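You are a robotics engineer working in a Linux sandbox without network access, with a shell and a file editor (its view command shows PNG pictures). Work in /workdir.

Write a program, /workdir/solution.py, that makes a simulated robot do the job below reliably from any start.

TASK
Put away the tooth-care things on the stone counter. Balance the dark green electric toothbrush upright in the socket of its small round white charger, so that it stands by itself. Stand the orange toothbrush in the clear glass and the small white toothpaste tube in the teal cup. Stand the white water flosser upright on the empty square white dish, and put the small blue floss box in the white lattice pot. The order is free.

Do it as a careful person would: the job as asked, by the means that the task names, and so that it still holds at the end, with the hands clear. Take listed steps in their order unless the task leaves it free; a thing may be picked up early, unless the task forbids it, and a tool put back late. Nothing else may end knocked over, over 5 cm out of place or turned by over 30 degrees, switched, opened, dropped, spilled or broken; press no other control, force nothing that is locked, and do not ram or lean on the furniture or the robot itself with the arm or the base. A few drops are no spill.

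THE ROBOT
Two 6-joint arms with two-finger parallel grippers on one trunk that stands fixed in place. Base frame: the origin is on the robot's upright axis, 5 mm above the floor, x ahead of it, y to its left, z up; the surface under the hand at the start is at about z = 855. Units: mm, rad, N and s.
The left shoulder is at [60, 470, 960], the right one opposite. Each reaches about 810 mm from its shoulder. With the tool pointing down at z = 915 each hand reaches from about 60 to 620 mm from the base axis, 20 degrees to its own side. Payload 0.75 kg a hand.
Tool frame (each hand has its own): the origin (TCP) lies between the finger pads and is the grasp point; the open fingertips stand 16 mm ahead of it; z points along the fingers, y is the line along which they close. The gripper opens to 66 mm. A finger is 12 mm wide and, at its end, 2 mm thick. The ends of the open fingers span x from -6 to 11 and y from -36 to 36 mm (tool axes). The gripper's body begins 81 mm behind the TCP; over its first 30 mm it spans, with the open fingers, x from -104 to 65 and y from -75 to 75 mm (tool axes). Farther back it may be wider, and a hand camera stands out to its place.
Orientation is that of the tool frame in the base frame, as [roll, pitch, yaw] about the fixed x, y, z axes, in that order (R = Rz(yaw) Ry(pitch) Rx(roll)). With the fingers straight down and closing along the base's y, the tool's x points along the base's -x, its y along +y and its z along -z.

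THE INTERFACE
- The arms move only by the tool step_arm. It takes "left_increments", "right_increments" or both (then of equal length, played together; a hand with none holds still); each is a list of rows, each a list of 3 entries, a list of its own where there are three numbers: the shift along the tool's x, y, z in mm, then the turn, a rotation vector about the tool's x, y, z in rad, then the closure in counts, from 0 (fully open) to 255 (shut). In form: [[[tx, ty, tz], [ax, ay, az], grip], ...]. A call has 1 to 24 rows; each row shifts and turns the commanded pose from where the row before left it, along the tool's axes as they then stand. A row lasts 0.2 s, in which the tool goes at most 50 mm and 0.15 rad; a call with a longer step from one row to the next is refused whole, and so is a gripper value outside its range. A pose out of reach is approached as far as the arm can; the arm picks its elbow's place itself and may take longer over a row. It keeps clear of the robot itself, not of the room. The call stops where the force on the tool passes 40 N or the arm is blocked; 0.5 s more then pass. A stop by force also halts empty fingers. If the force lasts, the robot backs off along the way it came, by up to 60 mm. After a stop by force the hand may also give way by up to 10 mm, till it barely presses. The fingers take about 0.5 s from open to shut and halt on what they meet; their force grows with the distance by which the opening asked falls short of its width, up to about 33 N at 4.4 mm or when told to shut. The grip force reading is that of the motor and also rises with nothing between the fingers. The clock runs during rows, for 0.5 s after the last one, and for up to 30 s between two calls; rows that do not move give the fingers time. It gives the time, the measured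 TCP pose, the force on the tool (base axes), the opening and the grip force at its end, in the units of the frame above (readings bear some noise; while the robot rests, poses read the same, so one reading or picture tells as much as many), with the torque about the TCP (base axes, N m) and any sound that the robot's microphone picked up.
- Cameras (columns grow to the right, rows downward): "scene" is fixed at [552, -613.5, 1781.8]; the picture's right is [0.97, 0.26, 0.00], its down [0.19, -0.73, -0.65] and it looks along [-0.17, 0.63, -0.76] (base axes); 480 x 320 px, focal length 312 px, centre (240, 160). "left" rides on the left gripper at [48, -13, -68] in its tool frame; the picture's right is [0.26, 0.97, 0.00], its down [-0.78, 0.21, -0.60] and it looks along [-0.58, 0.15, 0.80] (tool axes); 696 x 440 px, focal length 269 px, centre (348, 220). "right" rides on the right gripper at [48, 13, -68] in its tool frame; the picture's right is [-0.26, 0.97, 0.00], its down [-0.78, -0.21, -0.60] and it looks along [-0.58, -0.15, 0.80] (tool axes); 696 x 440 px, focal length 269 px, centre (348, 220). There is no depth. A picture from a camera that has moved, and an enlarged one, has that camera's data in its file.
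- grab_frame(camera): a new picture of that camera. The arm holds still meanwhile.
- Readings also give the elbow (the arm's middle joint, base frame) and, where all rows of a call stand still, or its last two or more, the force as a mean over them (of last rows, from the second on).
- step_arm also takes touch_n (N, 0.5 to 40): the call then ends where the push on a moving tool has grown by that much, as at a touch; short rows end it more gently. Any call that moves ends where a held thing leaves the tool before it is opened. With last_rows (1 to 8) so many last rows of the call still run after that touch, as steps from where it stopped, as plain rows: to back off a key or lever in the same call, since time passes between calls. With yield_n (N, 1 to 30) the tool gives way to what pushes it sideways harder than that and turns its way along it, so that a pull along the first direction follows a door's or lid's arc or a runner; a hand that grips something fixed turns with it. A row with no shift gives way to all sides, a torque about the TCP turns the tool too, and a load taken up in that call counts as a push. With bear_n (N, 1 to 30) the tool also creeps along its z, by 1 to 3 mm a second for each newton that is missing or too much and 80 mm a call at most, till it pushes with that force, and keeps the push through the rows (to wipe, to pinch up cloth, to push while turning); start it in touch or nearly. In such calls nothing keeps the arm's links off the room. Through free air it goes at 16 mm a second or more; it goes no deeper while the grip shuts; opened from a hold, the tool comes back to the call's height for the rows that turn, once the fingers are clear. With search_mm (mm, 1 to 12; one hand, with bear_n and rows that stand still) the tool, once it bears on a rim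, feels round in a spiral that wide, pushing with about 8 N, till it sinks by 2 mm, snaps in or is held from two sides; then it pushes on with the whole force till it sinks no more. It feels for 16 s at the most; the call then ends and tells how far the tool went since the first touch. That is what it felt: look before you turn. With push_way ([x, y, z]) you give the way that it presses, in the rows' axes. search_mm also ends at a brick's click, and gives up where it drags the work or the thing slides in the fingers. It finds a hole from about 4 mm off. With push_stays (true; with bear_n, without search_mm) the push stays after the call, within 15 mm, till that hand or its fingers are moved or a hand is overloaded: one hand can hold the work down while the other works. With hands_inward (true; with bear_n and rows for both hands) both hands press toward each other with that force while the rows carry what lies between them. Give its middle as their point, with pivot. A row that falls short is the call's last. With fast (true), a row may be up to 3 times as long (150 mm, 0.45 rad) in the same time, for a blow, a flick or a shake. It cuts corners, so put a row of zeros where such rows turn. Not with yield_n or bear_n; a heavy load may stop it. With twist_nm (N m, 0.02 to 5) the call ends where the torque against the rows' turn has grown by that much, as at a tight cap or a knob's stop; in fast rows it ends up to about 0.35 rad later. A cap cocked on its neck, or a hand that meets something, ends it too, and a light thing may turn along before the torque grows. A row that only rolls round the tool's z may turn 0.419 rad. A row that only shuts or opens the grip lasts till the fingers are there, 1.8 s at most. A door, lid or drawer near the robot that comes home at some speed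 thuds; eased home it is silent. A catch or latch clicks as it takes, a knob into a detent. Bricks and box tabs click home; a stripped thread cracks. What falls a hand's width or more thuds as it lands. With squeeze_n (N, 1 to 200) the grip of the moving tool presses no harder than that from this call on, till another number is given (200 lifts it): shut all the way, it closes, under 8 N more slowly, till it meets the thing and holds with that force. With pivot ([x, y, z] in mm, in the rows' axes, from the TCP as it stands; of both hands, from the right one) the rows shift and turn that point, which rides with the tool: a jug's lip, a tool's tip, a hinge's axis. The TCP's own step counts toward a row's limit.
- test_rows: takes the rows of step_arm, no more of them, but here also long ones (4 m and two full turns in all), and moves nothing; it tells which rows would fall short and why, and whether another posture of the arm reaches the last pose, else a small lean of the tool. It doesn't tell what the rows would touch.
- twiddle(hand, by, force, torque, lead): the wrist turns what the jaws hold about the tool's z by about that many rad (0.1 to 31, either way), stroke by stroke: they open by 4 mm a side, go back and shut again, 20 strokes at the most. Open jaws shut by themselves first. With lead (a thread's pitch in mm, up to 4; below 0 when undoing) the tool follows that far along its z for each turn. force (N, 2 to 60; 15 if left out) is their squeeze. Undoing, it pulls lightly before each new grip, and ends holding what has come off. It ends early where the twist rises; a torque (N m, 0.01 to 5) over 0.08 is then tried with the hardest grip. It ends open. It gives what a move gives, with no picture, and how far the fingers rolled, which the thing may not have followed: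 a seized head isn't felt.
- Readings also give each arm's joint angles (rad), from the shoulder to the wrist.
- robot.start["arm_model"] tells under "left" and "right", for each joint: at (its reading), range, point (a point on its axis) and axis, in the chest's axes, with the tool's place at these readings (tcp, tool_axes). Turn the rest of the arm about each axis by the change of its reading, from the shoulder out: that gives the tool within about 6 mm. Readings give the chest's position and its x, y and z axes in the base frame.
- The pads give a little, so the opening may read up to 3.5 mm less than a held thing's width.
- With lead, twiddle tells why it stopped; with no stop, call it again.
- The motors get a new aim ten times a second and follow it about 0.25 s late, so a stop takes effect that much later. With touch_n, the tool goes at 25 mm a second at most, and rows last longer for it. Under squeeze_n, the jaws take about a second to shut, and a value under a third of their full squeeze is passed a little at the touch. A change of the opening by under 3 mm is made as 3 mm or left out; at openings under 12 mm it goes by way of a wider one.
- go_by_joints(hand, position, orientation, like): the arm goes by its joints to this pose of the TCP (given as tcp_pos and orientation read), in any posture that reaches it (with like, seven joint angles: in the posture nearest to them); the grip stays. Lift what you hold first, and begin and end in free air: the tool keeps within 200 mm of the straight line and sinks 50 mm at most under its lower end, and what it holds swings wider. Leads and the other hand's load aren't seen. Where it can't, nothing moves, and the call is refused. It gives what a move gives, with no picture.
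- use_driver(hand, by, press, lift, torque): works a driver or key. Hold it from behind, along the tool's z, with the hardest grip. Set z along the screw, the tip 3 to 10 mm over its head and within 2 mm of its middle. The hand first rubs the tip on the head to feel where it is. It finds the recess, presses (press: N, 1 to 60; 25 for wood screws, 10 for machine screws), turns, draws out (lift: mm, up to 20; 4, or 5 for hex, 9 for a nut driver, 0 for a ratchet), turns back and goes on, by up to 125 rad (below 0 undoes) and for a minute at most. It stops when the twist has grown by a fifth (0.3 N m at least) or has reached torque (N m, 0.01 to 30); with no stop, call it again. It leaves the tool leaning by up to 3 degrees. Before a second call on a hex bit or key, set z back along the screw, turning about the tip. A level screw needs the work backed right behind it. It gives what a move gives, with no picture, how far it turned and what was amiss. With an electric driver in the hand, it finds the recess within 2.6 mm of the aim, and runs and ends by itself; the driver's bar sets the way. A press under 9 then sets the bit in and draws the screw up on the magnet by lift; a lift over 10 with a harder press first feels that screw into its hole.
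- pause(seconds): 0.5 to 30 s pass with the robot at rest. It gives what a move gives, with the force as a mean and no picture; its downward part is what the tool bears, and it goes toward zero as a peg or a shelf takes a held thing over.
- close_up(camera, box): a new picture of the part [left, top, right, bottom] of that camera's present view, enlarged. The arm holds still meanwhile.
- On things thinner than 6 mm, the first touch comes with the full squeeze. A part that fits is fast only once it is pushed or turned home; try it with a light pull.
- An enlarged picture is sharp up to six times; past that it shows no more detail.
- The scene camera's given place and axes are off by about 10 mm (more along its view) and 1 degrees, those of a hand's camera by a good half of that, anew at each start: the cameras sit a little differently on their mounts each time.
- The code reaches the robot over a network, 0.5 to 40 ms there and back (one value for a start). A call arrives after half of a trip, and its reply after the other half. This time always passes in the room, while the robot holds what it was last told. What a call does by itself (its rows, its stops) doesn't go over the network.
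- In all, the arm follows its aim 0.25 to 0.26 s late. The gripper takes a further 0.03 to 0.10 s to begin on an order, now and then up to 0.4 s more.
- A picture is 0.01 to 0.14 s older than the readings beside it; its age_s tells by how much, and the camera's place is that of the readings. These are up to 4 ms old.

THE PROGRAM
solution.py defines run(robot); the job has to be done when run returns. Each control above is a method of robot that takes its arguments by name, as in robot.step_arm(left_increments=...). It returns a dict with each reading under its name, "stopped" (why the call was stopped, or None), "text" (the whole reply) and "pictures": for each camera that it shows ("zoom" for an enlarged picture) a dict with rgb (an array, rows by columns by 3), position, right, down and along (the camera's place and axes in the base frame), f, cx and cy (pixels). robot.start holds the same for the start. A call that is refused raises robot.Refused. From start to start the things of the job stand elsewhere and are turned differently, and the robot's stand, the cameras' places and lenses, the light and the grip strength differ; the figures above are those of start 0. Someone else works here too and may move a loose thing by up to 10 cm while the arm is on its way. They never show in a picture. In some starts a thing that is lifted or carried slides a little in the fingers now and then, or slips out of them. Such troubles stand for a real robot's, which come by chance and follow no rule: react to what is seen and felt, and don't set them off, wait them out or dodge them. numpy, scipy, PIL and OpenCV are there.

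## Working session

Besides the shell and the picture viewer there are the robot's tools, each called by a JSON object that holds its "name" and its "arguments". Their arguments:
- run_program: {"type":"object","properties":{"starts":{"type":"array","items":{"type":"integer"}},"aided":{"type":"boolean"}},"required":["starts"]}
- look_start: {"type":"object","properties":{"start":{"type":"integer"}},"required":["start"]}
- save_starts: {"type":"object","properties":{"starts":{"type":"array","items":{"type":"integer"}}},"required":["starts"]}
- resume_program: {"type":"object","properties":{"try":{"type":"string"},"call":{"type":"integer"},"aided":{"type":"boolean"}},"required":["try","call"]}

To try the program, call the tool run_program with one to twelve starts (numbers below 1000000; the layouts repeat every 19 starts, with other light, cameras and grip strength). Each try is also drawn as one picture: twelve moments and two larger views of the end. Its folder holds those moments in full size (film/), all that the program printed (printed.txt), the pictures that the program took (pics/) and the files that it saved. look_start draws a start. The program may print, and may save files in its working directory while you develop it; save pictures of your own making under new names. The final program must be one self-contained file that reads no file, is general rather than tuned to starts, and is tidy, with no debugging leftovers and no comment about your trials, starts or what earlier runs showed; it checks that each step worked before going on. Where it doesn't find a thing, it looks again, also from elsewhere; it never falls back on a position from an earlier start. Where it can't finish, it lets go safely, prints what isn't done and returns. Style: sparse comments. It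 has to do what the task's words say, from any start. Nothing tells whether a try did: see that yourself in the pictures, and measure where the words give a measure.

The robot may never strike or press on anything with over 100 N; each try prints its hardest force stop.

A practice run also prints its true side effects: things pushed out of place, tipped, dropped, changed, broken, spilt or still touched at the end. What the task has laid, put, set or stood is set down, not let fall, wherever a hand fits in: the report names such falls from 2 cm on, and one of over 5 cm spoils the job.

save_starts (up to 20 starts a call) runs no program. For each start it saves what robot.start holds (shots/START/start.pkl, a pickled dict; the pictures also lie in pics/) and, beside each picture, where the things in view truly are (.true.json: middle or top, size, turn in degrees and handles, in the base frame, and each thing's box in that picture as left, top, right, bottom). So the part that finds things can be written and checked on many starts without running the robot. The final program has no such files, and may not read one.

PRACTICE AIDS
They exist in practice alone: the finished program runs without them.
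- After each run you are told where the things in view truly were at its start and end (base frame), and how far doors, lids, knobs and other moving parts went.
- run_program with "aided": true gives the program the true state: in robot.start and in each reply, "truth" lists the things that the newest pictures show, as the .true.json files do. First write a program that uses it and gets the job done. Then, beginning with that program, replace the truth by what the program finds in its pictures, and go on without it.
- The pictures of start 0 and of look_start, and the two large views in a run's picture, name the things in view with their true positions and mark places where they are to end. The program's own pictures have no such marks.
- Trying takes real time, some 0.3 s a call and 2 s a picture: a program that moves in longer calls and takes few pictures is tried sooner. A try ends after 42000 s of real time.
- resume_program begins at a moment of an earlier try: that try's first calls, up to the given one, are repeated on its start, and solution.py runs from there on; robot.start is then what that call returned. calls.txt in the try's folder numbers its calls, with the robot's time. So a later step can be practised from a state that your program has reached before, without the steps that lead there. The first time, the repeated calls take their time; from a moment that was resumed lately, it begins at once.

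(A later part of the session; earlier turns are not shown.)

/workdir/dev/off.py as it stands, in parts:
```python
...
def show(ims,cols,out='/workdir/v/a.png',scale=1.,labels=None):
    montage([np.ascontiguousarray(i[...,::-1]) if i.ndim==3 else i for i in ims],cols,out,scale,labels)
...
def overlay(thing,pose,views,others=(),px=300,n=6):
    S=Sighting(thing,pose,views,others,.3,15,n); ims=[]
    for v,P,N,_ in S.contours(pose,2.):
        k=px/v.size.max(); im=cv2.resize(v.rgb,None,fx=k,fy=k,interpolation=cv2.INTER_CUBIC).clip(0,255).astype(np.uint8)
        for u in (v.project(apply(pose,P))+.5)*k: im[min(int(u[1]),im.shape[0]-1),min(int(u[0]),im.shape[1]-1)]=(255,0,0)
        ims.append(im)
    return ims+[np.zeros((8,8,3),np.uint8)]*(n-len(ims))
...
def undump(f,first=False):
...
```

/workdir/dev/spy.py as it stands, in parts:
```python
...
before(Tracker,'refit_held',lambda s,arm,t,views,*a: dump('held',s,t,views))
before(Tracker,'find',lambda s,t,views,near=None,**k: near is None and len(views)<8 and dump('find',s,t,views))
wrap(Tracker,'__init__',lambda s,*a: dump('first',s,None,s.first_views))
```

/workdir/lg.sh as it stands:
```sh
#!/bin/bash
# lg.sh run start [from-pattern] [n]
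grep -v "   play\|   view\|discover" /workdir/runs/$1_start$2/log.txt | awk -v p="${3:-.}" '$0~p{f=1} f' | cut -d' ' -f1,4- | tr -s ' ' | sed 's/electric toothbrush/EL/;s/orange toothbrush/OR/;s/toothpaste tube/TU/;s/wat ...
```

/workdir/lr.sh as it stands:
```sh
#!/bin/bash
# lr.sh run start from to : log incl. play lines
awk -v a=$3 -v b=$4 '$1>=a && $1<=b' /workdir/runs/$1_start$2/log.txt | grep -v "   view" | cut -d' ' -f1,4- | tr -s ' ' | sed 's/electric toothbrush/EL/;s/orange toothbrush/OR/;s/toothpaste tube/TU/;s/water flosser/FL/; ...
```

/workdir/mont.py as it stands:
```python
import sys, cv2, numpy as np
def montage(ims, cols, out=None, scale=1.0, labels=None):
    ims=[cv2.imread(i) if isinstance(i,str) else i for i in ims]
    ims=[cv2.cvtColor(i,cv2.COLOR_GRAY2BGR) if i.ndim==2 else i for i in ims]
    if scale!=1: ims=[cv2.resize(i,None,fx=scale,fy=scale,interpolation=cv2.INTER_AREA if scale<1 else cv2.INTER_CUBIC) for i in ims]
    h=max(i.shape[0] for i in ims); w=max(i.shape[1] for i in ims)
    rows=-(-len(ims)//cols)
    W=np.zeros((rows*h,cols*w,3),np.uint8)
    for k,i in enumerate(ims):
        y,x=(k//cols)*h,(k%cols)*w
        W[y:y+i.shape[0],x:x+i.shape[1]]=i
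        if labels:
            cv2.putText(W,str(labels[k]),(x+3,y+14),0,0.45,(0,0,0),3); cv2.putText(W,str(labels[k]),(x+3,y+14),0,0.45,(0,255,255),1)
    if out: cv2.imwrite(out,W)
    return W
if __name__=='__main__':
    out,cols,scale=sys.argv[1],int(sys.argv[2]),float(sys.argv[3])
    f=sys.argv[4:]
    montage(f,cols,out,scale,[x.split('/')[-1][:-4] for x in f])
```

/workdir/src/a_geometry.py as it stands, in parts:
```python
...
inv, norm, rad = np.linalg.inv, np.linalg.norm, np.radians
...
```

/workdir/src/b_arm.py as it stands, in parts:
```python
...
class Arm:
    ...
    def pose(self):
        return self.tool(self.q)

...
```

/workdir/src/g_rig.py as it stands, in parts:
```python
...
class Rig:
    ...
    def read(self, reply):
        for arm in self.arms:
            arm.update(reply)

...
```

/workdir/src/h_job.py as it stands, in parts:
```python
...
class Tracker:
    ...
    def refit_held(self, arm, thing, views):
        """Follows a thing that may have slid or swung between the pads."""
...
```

{"name": "run_program", "arguments": {"starts": [69,75,48,58,62,66], "aided": true}}

```text
start 69: the program crashed; ended at 87 s after 69 calls; force stops 0; side effects: none; picture: runs/017_start69/film.png
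truly, at the start (base frame, mm): electric toothbrush middle [571.0, -187.0, 978.0], turned 93.0 degrees; toothbrush charger top [686.0, -110.0, 879.0], turned -86.0 degrees; toothbrush middle [473.0, -191.0, 872.0], turned 93.0 degrees; tooth glass middle [547.0, -111.0, 918.0], turned 180.0 degrees; toothpaste tube middle [479.0, -43.0, 911.0], turned -81.0 degrees; rinsing cup middle [561.0, 27.0, 918.0], turned 86.0 degrees; water flosser middle [547.0, -532.0, 985.0], turned -118.0 degrees; tablet dish middle [575.0, -302.0, 871.0], turned 83.0 degrees; dental floss box middle [476.0, 238.0, 874.0], turned -104.0 degrees; lattice pot middle [577.0, 228.0, 908.0], turned 56.0 degrees; brush head middle [581.0, -187.0, 1080.0], turned to -40.0 degrees (shut -40.0, open 40.0); blue dental floss lid middle [475.0, 238.0, 884.0], turned to -0.0 degrees (shut 0.0, open 120.0)
truly, at the end (base frame, mm): electric toothbrush middle [571.0, -187.0, 978.0], turned 93.0 degrees; toothbrush charger top [686.0, -110.0, 879.0], turned -86.0 degrees; toothbrush middle [473.0, -191.0, 872.0], turned 93.0 degrees; tooth glass middle [547.0, -111.0, 918.0], turned 180.0 degrees; toothpaste tube middle [479.0, -43.0, 911.0], turned -81.0 degrees; rinsing cup middle [561.0, 27.0, 918.0], turned 86.0 degrees; water flosser middle [547.0, -532.0, 985.0], turned -118.0 degrees; tablet dish middle [575.0, -302.0, 871.0], turned 83.0 degrees; dental floss box middle [476.0, 238.0, 874.0], turned -104.0 degrees; lattice pot middle [577.0, 228.0, 908.0], turned 56.0 degrees; brush head middle [581.0, -187.0, 1080.0], turned to -40.0 degrees (shut -40.0, open 40.0); blue dental floss lid middle [475.0, 238.0, 884.0], turned to -0.0 degrees (shut 0.0, open 120.0); toothbrush charger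 middle [686.0, -110.0, 881.0], turned -86.0 degrees; pill crusher middle [733.0, -298.0, 893.0], turned -87.0 degrees; pill crusher lever middle [781.0, -295.0, 997.0], turned to 0.0 degrees (shut 0.0, open 80.0); silver bangle middle [742.0, -453.0, 875.0], turned 93.0 degrees
truly, parts that move: brush head turns from -40 (shut) to 40 (open) degrees: -40 at the start, -40 to -40 on the way, -40 at the end; blue dental floss lid turns from 0 (shut) to 120 (open) degrees: -0 at the start, -0 to -0 on the way, -0 at the end; electric toothbrush button slides from 0 (shut) to 2 (open) mm: -0 at the start, -0 to -0 on the way, -0 at the end; pill crusher lever turns from 0 (shut) to 80 (open) degrees: 0 at the start, 0 to 0 on the way, 0 at the end; counter stop valve turns from 0 (shut) to 90 (open) degrees: 90 at the start, 90 to 90 on the way, 90 at the end; water flosser button slides from 0 (shut) to 3 (open) mm: -0 at the start, -0 to -0 on the way, -0 at the end
Traceback (most recent call last):
  File "solution.py", line 2084, in run
    try: _run(SPY)
         ~~~~^^^^^
  File "solution.py", line 2021, in run
    put_away(rig, tracker, Room(rig.stone.z, things, rig.arms, views), holders)
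    ~~~~~~~~^^^^^^^^^^^^^^^^^^^^^^^^^^^^^^^^^^^^^^^^^^^^^^^^^^^^^^^^^^^^^^^^^^^
  File "solution.py", line 2102, in put_away
    _pa(rig,tracker,room,{t:h for t,h in holders.items() if isinstance(t,ONLY)})
    ~~~^^^^^^^^^^^^^^^^^^^^^^^^^^^^^^^^^^^^^^^^^^^^^^^^^^^^^^^^^^^^^^^^^^^^^^^^^
  File "solution.py", line 2000, in put_away
    transfer.carry_out()
    ~~~~~~~~~~~~~~~~~~^^
  File "solution.py", line 1914, in carry_out
    if self.reach():
       ~~~~~~~~~~^^
  File "solution.py", line 1762, in reach
    if self.tracker.review():
       ~~~~~~~~~~~~~~~~~~~^^
  File "solution.py", line 1685, in review
    self.find(thing, views, before, max(fit + .05, FAIR_FIT))
    ~~~~~~~~~^^^^^^^^^^^^^^^^^^^^^^^^^^^^^^^^^^^^^^^^^^^^^^^^
  File "solution.py", line 2095, in h
    def h(self,*a,**k): f(self,*a,**k); return g(self,*a,**k)
                        ~^^^^^^^^^^^^^
TypeError: <lambda>() takes from 3 to 4 positional arguments but 5 were given

start 75: the program crashed; ended at 87 s after 65 calls; force stops 0; side effects: none; picture: runs/017_start75/film.png
truly, at the start (base frame, mm): electric toothbrush middle [550.0, -9.0, 972.0], turned 90.0 degrees; toothbrush charger top [670.0, 60.0, 873.0], turned -89.0 degrees; toothbrush middle [452.0, -7.0, 866.0], turned 90.0 degrees; tooth glass middle [558.0, 82.0, 912.0], turned -124.0 degrees; toothpaste tube middle [451.0, 309.0, 905.0], turned 46.0 degrees; rinsing cup middle [465.0, 189.0, 912.0], turned 166.0 degrees; water flosser middle [498.0, -314.0, 979.0], turned -52.0 degrees; tablet dish middle [549.0, -149.0, 865.0], turned 90.0 degrees; dental floss box middle [461.0, 383.0, 868.0], turned -128.0 degrees; lattice pot middle [587.0, 411.0, 904.0], turned -60.0 degrees; blue dental floss lid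 middle [463.0, 382.0, 887.0], turned to 22.5 degrees (shut 0.0, open 120.0)
truly, at the end (base frame, mm): electric toothbrush middle [550.0, -9.0, 972.0], turned 90.0 degrees; toothbrush charger top [670.0, 60.0, 873.0], turned -89.0 degrees; toothbrush middle [452.0, -7.0, 866.0], turned 90.0 degrees; tooth glass middle [558.0, 82.0, 912.0], turned -124.0 degrees; toothpaste tube middle [451.0, 309.0, 905.0], turned 46.0 degrees; rinsing cup middle [549.0, 182.0, 912.0], turned 165.0 degrees; water flosser middle [498.0, -314.0, 979.0], turned -52.0 degrees; tablet dish middle [549.0, -149.0, 865.0], turned 90.0 degrees; dental floss box middle [461.0, 383.0, 868.0], turned -128.0 degrees; lattice pot middle [587.0, 411.0, 904.0], turned -60.0 degrees; toothbrush charger middle [670.0, 60.0, 875.0], turned -89.0 degrees; pill crusher middle [704.0, -130.0, 887.0], turned -90.0 degrees; make-up brush middle [620.0, -460.0, 876.0], turned 92.0 degrees; pill crusher lever middle [753.0, -131.0, 991.0], turned to 0.0 degrees (shut 0.0, open 80.0); silver bangle middle [703.0, -285.0, 869.0], turned 90.0 degrees; trinket dish middle [703.0, -310.0, 867.0], turned 90.0 degrees
truly, parts that move: blue dental floss lid turns from 0 (shut) to 120 (open) degrees: 22.5 at the start, 22.5 to 22.5 on the way, 22.5 at the end; brush head turns from -40 (shut) to 40 (open) degrees: -40 at the start, -40 to -40 on the way, -40 at the end; electric toothbrush button slides from 0 (shut) to 2 (open) mm: -0 at the start, -0 to -0 on the way, -0 at the end; water flosser button slides from 0 (shut) to 3 (open) mm: -0 at the start, -0 to -0 on the way, -0 at the end; pill crusher lever turns from 0 (shut) to 80 (open) degrees: 0 at the start, 0 to 0 on the way, 0 at the end; counter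 stop valve turns from 0 (shut) to 90 (open) degrees: 90 at the start, 90 to 90 on the way, 90 at the end
Traceback (most recent call last):
  File "solution.py", line 2084, in run
    try: _run(SPY)
         ~~~~^^^^^
  File "solution.py", line 2021, in run
    put_away(rig, tracker, Room(rig.stone.z, things, rig.arms, views), holders)
    ~~~~~~~~^^^^^^^^^^^^^^^^^^^^^^^^^^^^^^^^^^^^^^^^^^^^^^^^^^^^^^^^^^^^^^^^^^^
  File "solution.py", line 2102, in put_away
    _pa(rig,tracker,room,{t:h for t,h in holders.items() if isinstance(t,ONLY)})
    ~~~^^^^^^^^^^^^^^^^^^^^^^^^^^^^^^^^^^^^^^^^^^^^^^^^^^^^^^^^^^^^^^^^^^^^^^^^^
  File "solution.py", line 2000, in put_away
    transfer.carry_out()
    ~~~~~~~~~~~~~~~~~~^^
  File "solution.py", line 1914, in carry_out
    if self.reach():
       ~~~~~~~~~~^^
  File "solution.py", line 1762, in reach
    if self.tracker.review():
       ~~~~~~~~~~~~~~~~~~~^^
  File "solution.py", line 1685, in review
    self.find(thing, views, before, max(fit + .05, FAIR_FIT))
    ~~~~~~~~~^^^^^^^^^^^^^^^^^^^^^^^^^^^^^^^^^^^^^^^^^^^^^^^^
  File "solution.py", line 2095, in h
    def h(self,*a,**k): f(self,*a,**k); return g(self,*a,**k)
                        ~^^^^^^^^^^^^^
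TypeError: <lambda>() takes from 3 to 4 positional arguments but 5 were given

start 48: the program ran to its end; ended at 182 s after 212 calls; force stops 0; side effects: none; picture: runs/017_start48/film.png
truly, at the start (base frame, mm): electric toothbrush middle [542.0, -215.0, 980.0], turned 86.0 degrees; toothbrush charger top [666.0, -153.0, 881.0], turned -91.0 degrees; toothbrush middle [445.0, -207.0, 874.0], turned 86.0 degrees; tooth glass middle [544.0, -137.0, 919.0], turned 0.0 degrees; toothpaste tube middle [374.0, 45.0, 913.0], turned -61.0 degrees; rinsing cup middle [507.0, -16.0, 919.0], turned -179.0 degrees; water flosser middle [495.0, -479.0, 987.0], turned 123.0 degrees; tablet dish middle [534.0, -355.0, 873.0], turned 86.0 degrees; dental floss box middle [424.0, 117.0, 876.0], turned -26.0 degrees; lattice pot middle [554.0, 180.0, 911.0], turned 3.0 degrees; brush head middle [552.0, -216.0, 1082.0], turned to -40.0 degrees (shut -40.0, open 40.0); counter stop valve middle [525.0, 634.0, 969.0], turned to 90.0 degrees (shut 0.0, open 90.0); polishing cloth middle [537.0, 355.0, 875.0], its own corners [[660.0, 296.0, 872.0], [659.0, 300.0, 878.0], [418.0, 300.0, 878.0], [419.0, 296.0, 873.0]], 52% lying open
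truly, at the end (base frame, mm): electric toothbrush middle [542.0, -215.0, 980.0], turned 86.0 degrees; toothbrush charger top [666.0, -153.0, 881.0], turned -91.0 degrees; toothbrush middle [544.0, -118.0, 955.0], turned 91.0 degrees; tooth glass middle [544.0, -137.0, 919.0], turned 0.0 degrees; toothpaste tube middle [374.0, 45.0, 913.0], turned -61.0 degrees; rinsing cup middle [507.0, -16.0, 919.0], turned -179.0 degrees; water flosser middle [495.0, -479.0, 987.0], turned 123.0 degrees; tablet dish middle [534.0, -355.0, 873.0], turned 86.0 degrees; dental floss box middle [424.0, 117.0, 876.0], turned -26.0 degrees; lattice pot middle [554.0, 180.0, 911.0], turned 3.0 degrees; counter stop valve middle [525.0, 634.0, 969.0], turned to 90.0 degrees (shut 0.0, open 90.0); brush head middle [552.0, -216.0, 1082.0], turned to -40.0 degrees (shut -40.0, open 40.0); polishing cloth middle [537.0, 355.0, 875.0], its own corners [[660.0, 296.0, 872.0], [659.0, 300.0, 878.0], [418.0, 300.0, 878.0], [419.0, 296.0, 873.0]], 52% lying open; make-up brush middle [587.0, -669.0, 883.0], turned 88.0 degrees; gold ring middle [650.0, -578.0, 876.0], turned 87.0 degrees; pill crusher lever middle [738.0, -348.0, 999.0], turned to 0.0 degrees (shut 0.0, open 80.0)
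truly, parts that move: brush head turns from -40 (shut) to 40 (open) degrees: -40 at the start, -40 to -40 on the way, -40 at the end; counter stop valve turns from 0 (shut) to 90 (open) degrees: 90 at the start, 90 to 90 on the way, 90 at the end; electric toothbrush button slides from 0 (shut) to 2 (open) mm: -0 at the start, -0 to -0 on the way, -0 at the end; water flosser button slides from 0 (shut) to 3 (open) mm: -0 at the start, -0 to -0 on the way, -0 at the end; blue dental floss lid turns from 0 (shut) to 120 (open) degrees: 11.9 at the start, 11.9 to 11.9 on the way, 11.9 at the end; pill crusher lever turns from 0 (shut) to 80 (open) degrees: 0 at the start, 0 to 0 on the way, 0 at the end; dental top drawer slides from 0 (shut) to 380 (open) mm: 0 at the start, 0 to 0 on the way, 0 at the end; facial steamer switch turns from -8 (shut) to 8 (open) degrees: -8 at the start, -8 to -8 on the way, -8 at the end
Not done: the electric toothbrush is not seen in the charger.
Not done: the toothpaste tube is not seen in the teal cup.
Not done: the floss box is not seen in the lattice pot.
Not done: the water flosser is not seen in the dish.

start 58: the program ran to its end; ended at 154 s after 177 calls; force stops 0; side effects: none; picture: runs/017_start58/film.png
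truly, at the start (base frame, mm): electric toothbrush middle [577.0, 20.0, 973.0], turned 94.0 degrees; toothbrush charger top [691.0, 99.0, 874.0], turned -86.0 degrees; toothbrush middle [479.0, 15.0, 866.0], turned 94.0 degrees; tooth glass middle [590.0, 115.0, 912.0], turned -171.0 degrees; toothpaste tube middle [384.0, 257.0, 905.0], turned -1.0 degrees; rinsing cup middle [568.0, 222.0, 912.0], turned 1.0 degrees; water flosser middle [442.0, -206.0, 979.0], turned 61.0 degrees; tablet dish middle [580.0, -138.0, 866.0], turned -179.0 degrees; dental floss box middle [480.0, 359.0, 868.0], turned 153.0 degrees; lattice pot middle [579.0, 348.0, 902.0], turned 22.0 degrees; blue dental floss lid middle [481.0, 359.0, 878.0], turned to -0.0 degrees (shut 0.0, open 120.0)
truly, at the end (base frame, mm): electric toothbrush middle [577.0, 20.0, 973.0], turned 94.0 degrees; toothbrush charger top [691.0, 99.0, 874.0], turned -86.0 degrees; toothbrush middle [600.0, 132.0, 947.0], turned 89.0 degrees; tooth glass middle [599.0, 113.0, 912.0], turned -168.0 degrees; toothpaste tube middle [384.0, 257.0, 905.0], turned -1.0 degrees; rinsing cup middle [568.0, 222.0, 912.0], turned 1.0 degrees; water flosser middle [442.0, -206.0, 979.0], turned 61.0 degrees; tablet dish middle [580.0, -138.0, 866.0], turned -179.0 degrees; dental floss box middle [480.0, 359.0, 868.0], turned 153.0 degrees; lattice pot middle [579.0, 348.0, 902.0], turned 22.0 degrees; water flosser button middle [432.0, -200.0, 987.0], slid to -0.0 (shut 0.0, open 3.0); blue dental floss lid middle [481.0, 359.0, 878.0], turned to -0.0 degrees (shut 0.0, open 120.0); polishing cloth middle [493.0, 585.0, 867.0], its own corners [[622.0, 542.0, 865.0], [620.0, 546.0, 870.0], [382.0, 514.0, 870.0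], [384.0, 509.0, 865.0]], 52% lying open
truly, parts that move: blue dental floss lid turns from 0 (shut) to 120 (open) degrees: -0 at the start, -0 to -0 on the way, -0 at the end; water flosser button slides from 0 (shut) to 3 (open) mm: -0 at the start, -0 to -0 on the way, -0 at the end; brush head turns from -40 (shut) to 40 (open) degrees: -40 at the start, -40 to -40 on the way, -40 at the end; electric toothbrush button slides from 0 (shut) to 2 (open) mm: -0 at the start, -0 to -0 on the way, -0 at the end; pill crusher lever turns from 0 (shut) to 80 (open) degrees: 0 at the start, 0 to 0 on the way, 0 at the end; facial steamer switch turns from -8 (shut) to 8 (open) degrees: -8 at the start, -8 to -8 on the way, -8 at the end
Not done: the electric toothbrush is not seen in the charger.
Not done: the toothpaste tube is not seen in the teal cup.
Not done: the floss box is not seen in the lattice pot.
Not done: the water flosser is not seen in the dish.

start 62: the program ran to its end; ended at 154 s after 166 calls; force stops 0; side effects: none; picture: runs/017_start62/film.png
truly, at the start (base frame, mm): electric toothbrush middle [513.0, -149.0, 975.0], turned 88.0 degrees; toothbrush charger top [635.0, -82.0, 876.0], turned -92.0 degrees; toothbrush middle [416.0, -144.0, 869.0], turned 88.0 degrees; tooth glass middle [550.0, -69.0, 914.0], turned -5.0 degrees; toothpaste tube middle [450.0, 151.0, 907.0], turned -108.0 degrees; rinsing cup middle [527.0, 60.0, 914.0], turned 106.0 degrees; water flosser middle [344.0, -329.0, 981.0], turned 25.0 degrees; tablet dish middle [502.0, -293.0, 868.0], turned -165.0 degrees; dental floss box middle [371.0, 294.0, 870.0], turned -146.0 degrees; lattice pot middle [540.0, 236.0, 904.0],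 turned -90.0 degrees; brush head middle [523.0, -149.0, 1077.0], turned to -40.0 degrees (shut -40.0, open 40.0); blue dental floss lid middle [371.0, 294.0, 884.0], turned to 10.5 degrees (shut 0.0, open 120.0)
truly, at the end (base frame, mm): electric toothbrush middle [513.0, -149.0, 975.0], turned 88.0 degrees; toothbrush charger top [635.0, -82.0, 876.0], turned -92.0 degrees; toothbrush middle [550.0, -50.0, 950.0], turned 91.0 degrees; tooth glass middle [550.0, -69.0, 914.0], turned -5.0 degrees; toothpaste tube middle [450.0, 151.0, 907.0], turned -108.0 degrees; rinsing cup middle [527.0, 60.0, 914.0], turned 106.0 degrees; water flosser middle [344.0, -329.0, 981.0], turned 25.0 degrees; tablet dish middle [502.0, -293.0, 868.0], turned -165.0 degrees; dental floss box middle [371.0, 294.0, 870.0], turned -146.0 degrees; lattice pot middle [540.0, 236.0, 904.0], turned -90.0 degrees; blue dental floss lid middle [371.0, 294.0, 884.0], turned to 10.5 degrees (shut 0.0, open 120.0); polishing cloth middle [489.0, 421.0, 869.0], its own corners [[613.0, 366.0, 867.0], [612.0, 370.0, 873.0], [372.0, 362.0, 873.0], [372.0, 357.0, 867.0]], 52% lying open; brush head middle [523.0, -149.0, 1077.0], turned to -40.0 degrees (shut -40.0, open 40.0); make-up brush middle [578.0, -601.0, 879.0], turned 90.0 degrees; gold ring middle [633.0, -508.0, 871.0], turned 89.0 degrees; silver bangle middle [660.0, -428.0, 871.0], turned 88.0 degrees
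truly, parts that move: brush head turns from -40 (shut) to 40 (open) degrees: -40 at the start, -40 to -40 on the way, -40 at the end; blue dental floss lid turns from 0 (shut) to 120 (open) degrees: 10.5 at the start, 10.5 to 10.5 on the way, 10.5 at the end; electric toothbrush button slides from 0 (shut) to 2 (open) mm: -0 at the start, -0 to -0 on the way, -0 at the end; pill crusher lever turns from 0 (shut) to 80 (open) degrees: 0 at the start, 0 to 0 on the way, 0 at the end; water flosser button slides from 0 (shut) to 3 (open) mm: -0 at the start, -0 to -0 on the way, -0 at the end; counter stop valve turns from 0 (shut) to 90 (open) degrees: 90 at the start, 90 to 90 on the way, 90 at the end; facial steamer switch turns from -8 (shut) to 8 (open) degrees: -8 at the start, -8 to -8 on the way, -8 at the end
Not done: the electric toothbrush is not seen in the charger.
Not done: the toothpaste tube is not seen in the teal cup.
Not done: the floss box is not seen in the lattice pot.
Not done: the water flosser is not seen in the dish.

start 66: the program ran to its end; ended at 185 s after 219 calls; force stops 0; side effects: none; picture: runs/017_start66/film.png
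truly, at the start (base frame, mm): electric toothbrush middle [471.0, -121.0, 963.0], turned 84.0 degrees; toothbrush charger top [598.0, -63.0, 864.0], turned -96.0 degrees; toothbrush middle [375.0, -109.0, 857.0], turned 84.0 degrees; tooth glass middle [470.0, -39.0, 902.0], turned 102.0 degrees; toothpaste tube middle [414.0, 68.0, 895.0], turned 18.0 degrees; rinsing cup middle [523.0, 103.0, 902.0], turned 10.0 degrees; water flosser middle [440.0, -409.0, 969.0], turned -17.0 degrees; tablet dish middle [455.0, -216.0, 856.0], turned 89.0 degrees; dental floss box middle [386.0, 159.0, 858.0], turned 154.0 degrees; lattice pot middle [535.0, 306.0, 892.0], turned 66.0 degrees; brush head middle [481.0, -122.0, 1065.0], turned to -40.0 degrees (shut -40.0, open 40.0); blue dental floss lid middle [386.0, 159.0, 867.0], turned to -0.0 degrees (shut 0.0, open 120.0); make-up brush middle [503.0, -577.0, 867.0], turned 86.0 degrees; wax disc middle [564.0, -657.0, 862.0], turned 84.0 degrees; wax disc middle [569.0, -609.0, 862.0], turned 84.0 degrees; nail gel brush middle [508.0, -843.0, 857.0], turned 88.0 degrees
truly, at the end (base frame, mm): electric toothbrush middle [471.0, -121.0, 963.0], turned 84.0 degrees; toothbrush charger top [598.0, -63.0, 864.0], turned -96.0 degrees; toothbrush middle [491.0, -41.0, 937.0], turned 2.0 degrees; tooth glass middle [470.0, -39.0, 902.0], turned 102.0 degrees; toothpaste tube middle [414.0, 68.0, 895.0], turned 18.0 degrees; rinsing cup middle [523.0, 103.0, 902.0], turned 10.0 degrees; water flosser middle [440.0, -409.0, 969.0], turned -17.0 degrees; tablet dish middle [455.0, -216.0, 856.0], turned 89.0 degrees; lattice pot middle [535.0, 306.0, 892.0], turned 66.0 degrees; water flosser button middle [444.0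, -399.0, 977.0], slid to -0.0 (shut 0.0, open 3.0); polishing cloth middle [488.0, 449.0, 857.0], its own corners [[608.0, 385.0, 855.0], [607.0, 389.0, 861.0], [367.0, 399.0, 861.0], [368.0, 394.0, 855.0]], 52% lying open; make-up brush middle [503.0, -577.0, 867.0], turned 86.0 degrees; counter stop valve middle [486.0, 728.0, 952.0], turned to 90.0 degrees (shut 0.0, open 90.0); brush head middle [481.0, -122.0, 1065.0], turned to -40.0 degrees (shut -40.0, open 40.0); gold ring middle [565.0, -487.0, 858.0], turned 84.0 degrees; trinket dish middle [596.0, -435.0, 858.0], turned 84.0 degrees
truly, parts that move: brush head turns from -40 (shut) to 40 (open) degrees: -40 at the start, -40 to -40 on the way, -40 at the end; blue dental floss lid turns from 0 (shut) to 120 (open) degrees: -0 at the start, -0 to -0 on the way, -0 at the end; electric toothbrush button slides from 0 (shut) to 2 (open) mm: -0 at the start, -0 to -0 on the way, -0 at the end; water flosser button slides from 0 (shut) to 3 (open) mm: -0 at the start, -0 to -0 on the way, -0 at the end; pill crusher lever turns from 0 (shut) to 80 (open) degrees: 0 at the start, 0 to 0 on the way, 0 at the end; ultrasonic cleaner lid turns from 0 (shut) to 100 (open) degrees: -0 at the start, -0 to -0 on the way, -0 at the end; counter stop valve turns from 0 (shut) to 90 (open) degrees: 90 at the start, 90 to 90 on the way, 90 at the end; dental top drawer slides from 0 (shut) to 380 (open) mm: 0 at the start, 0 to 0 on the way, 0 at the end
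Not done: the electric toothbrush is not seen in the charger.
Not done: the toothpaste tube is not seen in the teal cup.
Not done: the floss box is not seen in the lattice pot.
Not done: the water flosser is not seen in the dish.
```

```bash
cd /workdir && sed -i "s/lambda s,t,views,near=None,\*\*k/lambda s,t,views,near=None,*a,**k/" dev/spy.py && for s in 48 58 62 66; do echo == $s; W=150 ./lg.sh 017 $s "gripped" 60 | grep -v "miss\|find\|review" | cut -d' ' -f1,2,3,8-; done
```

```text
== 48
79 gripped 7.70
84 held #4 moved [0.1 1. 0.6] 2.4° lean 90.0 foot 22.8 0.85 1.76 | true [1.1 -5.1 0.3] 1 891.00
89 held #5 moved [-0.1 -2.1 -0.6] 1.8° lean 90.0 foot 23.0 0.83 1.74 | true [1.1 -6.5 -0.7] 5 891.00
94 held #6 moved [0.5 0.5 -0.2] 0.7° lean 90.2 foot 13.0 0.84 1.63 | true [1.1 -5.9 -1.5] 6 881.00
99 held #7 moved [0.1 -0.3 0.3] 0.6° lean 89.5 foot 0.3 0.84 1.41 | true [0.7 -6.7 -0.4] 7 867.00
105 refit #8 moved [-0.1 1. -0.3] 2.1° lean 89.7 foot 0.1 0.85 2.32 | true [0.5 -5.7 0.3] 6 867.00
127 refit #9 moved [0. -0.2 -0. ] 0.8° lean 90.1 foot -1.6 0.85 1.41 | true [0.9 -5. -1.2] 6 867.00
132 refit #10 moved [-0.2 0.5 -0.3] 0.9° lean 90.2 foot -2.1 0.83 1.19 | true [0.6 -4.6 -1.5] 6 867.00
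137 gripped 5.10
144 held #11 moved [-0.1 -1. 1.2] 3.1° lean 88.5 foot 21.5 0.74 0.82 | true [1.3 -5.4 -0.5] 6 891.00
151 held #12 moved [-0.2 -2.9 0.4] 1.6° lean 85.3 foot 45.3 0.76 1.02 | true [0.8 -7.9 -0.8] 4 913.00
159 held #13 moved [-0.1 -0.3 -0.3] 0.4° lean 51.1 foot 90.3 0.88 0.69 | true [1.4 -8.4 -1.1] 44 958.00
166 held #14 moved [0.2 0.5 0.8] 2.4° lean 20.0 foot 118.5 0.86 1.30 | true [2. -8. -0.8] 77 987.00
173 held #15 moved [-0.2 -0.2 -0.5] 2.9° lean 19.5 foot 51.9 0.86 1.67 | true [2.6 -8.1 -2.1] 79 921.00
181 held #16 moved [-0.3 0.6 0.5] 2.3° lean 19.5 foot 3.7 0.76 1.88 | true [2.5 -7.3 -1.4] 80 872.00
187 in #17 moved [0.9 -1.9 1.5] 17.0° lean 22.8 foot 6.8 0.31 2.24 [4.7 -13. 4.1] | true [3.4 -5.2 5.1] 75 872.00
187 in #18 moved [-0.6 -5. -4.4] 24.2° lean 28.0 foot 3.9 0.72 2.40 [-0.5 -23.2 1.4] | true [1.9 -8.2 -0.8] 75 872.00
212 in #19 moved [0.4 1.3 1.9] 0.6° lean 28.4 foot 6.1 0.77 4.44 [-1. -22.1 3.7] | true [2.3 -6.9 1.2] 75 872.00
212 recount []
212 end 381
== 58
78 gripped 5.10
85 held #3 moved [-0.8 0.5 0. ] 2.9° lean 88.1 foot 23.1 0.78 1.55 | true [4.8 -0.7 -0.1] 6 885.00
92 held #4 moved [-0.7 1.1 0.6] 1.1° lean 79.3 foot 71.8 0.74 1.44 | true [5.1 0.6 0.5] 14 933.00
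100 held #5 moved [-0.9 -3.8 -1.3] 3.6° lean 64.4 foot 158.8 0.72 0.97 | true [4.4 -3.6 0.7] 41 1013.00
107 held #6 moved [1.9 1.8 2. ] 2.0° lean 18.0 foot 120.6 0.79 1.15 | true [3.6 -3.8 1.2] 87 979.00
115 held #7 moved [0.3 0.5 2.2] 0.7° lean 18.7 foot 124.1 0.81 1.16 | true [4.5 -2.7 2.5] 89 981.00
122 held #8 moved [-0.2 0.7 -0.1] 1.6° lean 19.2 foot 52.0 0.76 1.46 | true [4.2 -2.1 4.2] 89 908.00
131 held #9 moved [-1.5 0. 0.6] 3.4° lean 19.2 foot 9.1 0.72 1.70 | true [4.1 -2.4 4.3] 89 865.00
138 held #10 moved [-0.1 -0.1 0.3] 0.9° lean 19.4 foot 9.5 0.72 1.69 | true [4.2 -1.5 4.5] 89 865.00
145 held #11 moved [-0. 0.1 0.1] 0.4° lean 19.5 foot 9.7 0.71 1.69 | true [4.1 -1.4 4.7] 89 865.00
151 in #12 moved [-0.6 -1.2 -4.8] 2.2° lean 21.5 foot 5.8 0.53 2.09 [-0.9 -9.2 2.8] | true [3.4 -0.6 4.9] 89 865.00
177 in #14 moved [-0. -0.2 -2.2] 2.3° lean 23.7 foot 4.7 0.55 4.30 [-0.7 -12.9 2.2] | true [3.4 -0.8 2.6] 89 865.00
177 recount []
177 end 384
== 62
78 gripped 5.10
85 held #3 moved [-0. 0.4 -0.6] 2.1° lean 88.2 foot 21.7 0.71 1.05 | true [1. 2.1 -2.4] 4 887.00
93 held #4 moved [-1.3 0.4 0.2] 3.4° lean 84.5 foot 98.4 0.69 1.35 | true [-0.1 1.7 -0.1] 27 959.00
100 held #5 moved [2.5 -2.7 -1.9] 1.8° lean 46.8 foot 120.8 0.71 1.20 | true [-0.5 -1.2 -1.6] 64 982.00
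107 held #6 moved [-2.9 -0.2 -1.3] 1.9° lean 16.2 foot 115.7 0.80 1.25 | true [-1.5 -0.4 -3.2] 88 981.00
117 held #7 moved [0.2 0.8 2.1] 0.4° lean 19.3 foot 124.4 0.77 1.22 | true [-2.3 -0.4 0.4] 88 987.00
127 held #8 moved [0.1 0.5 0.4] 1.9° lean 20.1 foot 54.2 0.80 1.54 | true [-1.4 1.1 -0.2] 88 917.00
134 held #9 moved [-0.2 -0.3 -0.6] 1.7° lean 20.2 foot 3.9 0.70 1.82 | true [-2. 1. -0.6] 89 867.00
140 in #10 moved [-1. -2.2 1.9] 7.9° lean 25.6 foot 8.6 0.43 2.27 [1.3 -18. 5.8] | true [-2. 2.8 5.3] 90 867.00
140 in #11 moved [-1. -4.9 -4.7] 10.4° lean 28.2 foot 3.7 0.71 2.22 [0.6 -24.4 1. ] | true [-2. 0.1 -1.2] 90 867.00
166 in #12 moved [0.2 1.5 1.6] 1.1° lean 28.6 foot 5.5 0.75 3.95 [0.1 -22.3 3.6] | true [-1.9 1.6 0.4] 90 867.00
166 recount []
166 end 384
== 66
77 gripped 7.60
82 held #3 moved [0.1 -1.2 -0.6] 1.5° lean 91.4 foot 21.9 0.86 1.23 | true [-2.9 -7.2 0.8] 6 875.00
87 held #4 moved [-0.2 1. -0.9] 1.6° lean 89.4 foot 23.7 0.88 1.21 | true [-3.4 -5.7 -0.6] 7 874.00
92 held #5 moved [-0.6 -1.8 1.5] 2.4° lean 90.4 foot 24.2 0.88 1.21 | true [-4. -7.7 1.4] 7 873.00
97 held #6 moved [0.3 0.5 -0.6] 1.1° lean 89.8 foot 11.2 0.88 1.23 | true [-4.6 -7.2 0.6] 6 859.00
102 held #7 moved [-0. 0.5 1.2] 1.7° lean 89.9 foot 1.1 0.86 1.24 | true [-4.8 -6.4 1.8] 5 850.00
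108 refit #8 moved [0.8 1.2 -2.2] 1.3° lean 89.9 foot -0.9 0.85 2.18 | true [-4. -5.3 -0.4] 6 850.00
128 refit #9 ] moved [-0.1 0.1 0.6] 0.4° lean 89.8 foot -0.5 0.80 2.19 | true [-4.1 -4. 0. ] 6 850.00
135 refit #10 moved [0. -0.6 -0.3] 0.7° lean 89.8 foot -0.8 0.84 1.96 | true [-4. -4.6 -0.2] 6 850.00
137 gripped 5.30
144 held #11 moved [-1. 2.8 -4.2] 2.6° lean 88.6 foot 20.9 0.74 1.17 | true [-2.3 -1.8 -3.7] 6 876.00
152 held #12 moved [-3.3 -3.5 3.8] 1.6° lean 80.2 foot 115.6 0.83 1.38 | true [-3.5 -6.4 1.2] 15 964.00
160 held #13 moved [0.1 -0.7 0.1] 0.8° lean 58.7 foot 170.0 0.89 0.98 | true [-3.2 -6.5 1.5] 39 1018.00
167 held #14 moved [2.8 0.6 -1.8] 2.3° lean 18.2 foot 118.0 0.72 1.16 | true [-1.9 -7.7 1.4] 73 967.00
174 held #15 moved [-0.9 0.1 1.2] 1.2° lean 18.8 foot 123.7 0.79 1.34 | true [-1.9 -7.9 2.7] 71 972.00
181 held #16 moved [0.6 0.3 0.6] 1.7° lean 19.6 foot 52.2 0.80 1.70 | true [-1.8 -7.2 2.9] 70 900.00
189 held #17 moved [-1.9 -0.2 -2. ] 1.6° lean 20.1 foot 4.5 0.70 1.85 | true [-3.1 -7.7 -0.1] 70 855.00
195 in #18 ] moved [0.6 -1.7 1. ] 7.6° lean 21.7 foot 6.3 0.38 2.40 [-9.6 -3.7 3.8] | true [-0.5 -7.4 6. ] 62 854.00
195 in #19 moved [-2. -1.7 -5.1] 15.5° lean 28.8 foot 4.7 0.78 2.32 [-22.6 -1.5 2.6] | true [-3.2 -7.4 -0.2] 62 854.00
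219 in #20 moved [0.9 0.3 1.3] 6.0° lean 29.0 foot 6.1 0.80 4.04 [-21.9 -1.9 4.4] | true [-2.3 -7.1 1.2] 62 854.00
219 recount []
219 end 381
```

```bash
cd /workdir && cat > dev/t35.py <<'EOF'
exec(open('/workdir/dev/off.py').read())
ims=[]
for f in sys.argv[2:]:
    f=glob.glob('runs/%s/dumps/%04d_held*'%(sys.argv[1],int(f)))[0]
    tr,t,views,truth=undump(f)
    arm=min(tr.rig.arms,key=lambda a:norm(a.pose[:3,3]-t.place))
    tr.refit_held(arm,t,views)
    print(f,truth['tooth glass'].get('centre'),[o.place for o in tr.things if isinstance(o,Glass)], inv(t.pose)[:3]@arm.pose[:,3])
    ims+=overlay(t,t.pose,views,tr.things,480,3)
show(ims,3)
EOF
python3 dev/t35.py 017_start58 85 122 145; W=170 ./lr.sh 017 58 120 152 | grep play
```

```text
runs/017_start58/dumps/0085_held_OrangeBrush.pkl [599.0, 113.0, 912.0] [array([594.22, 111.71, 911.27])] [  0.6  -12.01 137.63]
runs/017_start58/dumps/0122_held_OrangeBrush.pkl [599.0, 113.0, 912.0] [array([602.97, 109.85, 911.38])] [ -0.93 -13.96 134.28]
runs/017_start58/dumps/0145_held_OrangeBrush.pkl [599.0, 113.0, 912.0] [array([603.1 , 109.44, 911.59])] [ -0.09 -13.53 133.28]
124 play l 29 [591. 150. 997.] err [1.9 1.9 6.2] lead [0.3 2.5 5.2] q [71 49 149 -139 66 215] w 5.10
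125 play l 1 [591. 150. 997.] err [2. 1.9 6.1] lead [6.2 7.3 5.3] q [71 49 149 -139 66 215] w 5.10
132 play l 1 [590. 150. 997.] err [1.9 1.8 6.2] lead [10.6 12.5 6.5] q [71 49 149 -140 66 216] w 5.10
139 play l 1 [591. 150. 997.] err [1.9 1.7 6.2] lead [15.8 17.4 10.1] q [71 49 149 -140 66 216] w 5.10
146 play l 2 [590. 150. 982.] err [-1. -0.1 -15.3] lead [-1.3 -44.3 -12.3] q [72 51 150 -140 66 216] w 29.10
147 play l 12 [540. 151. 1004.] err [-0. -0.4 -1.2] lead [2.3 -43.7 0.1] q [79 36 166 -140 73 220] w 29.10
152 play l 23 [342. 469. 1182.] err [-0.6 -0.4 1. ] lead [-5.7 -21.4 -13.6] q [-1 -40 159 2 165 2] w 29.10
```

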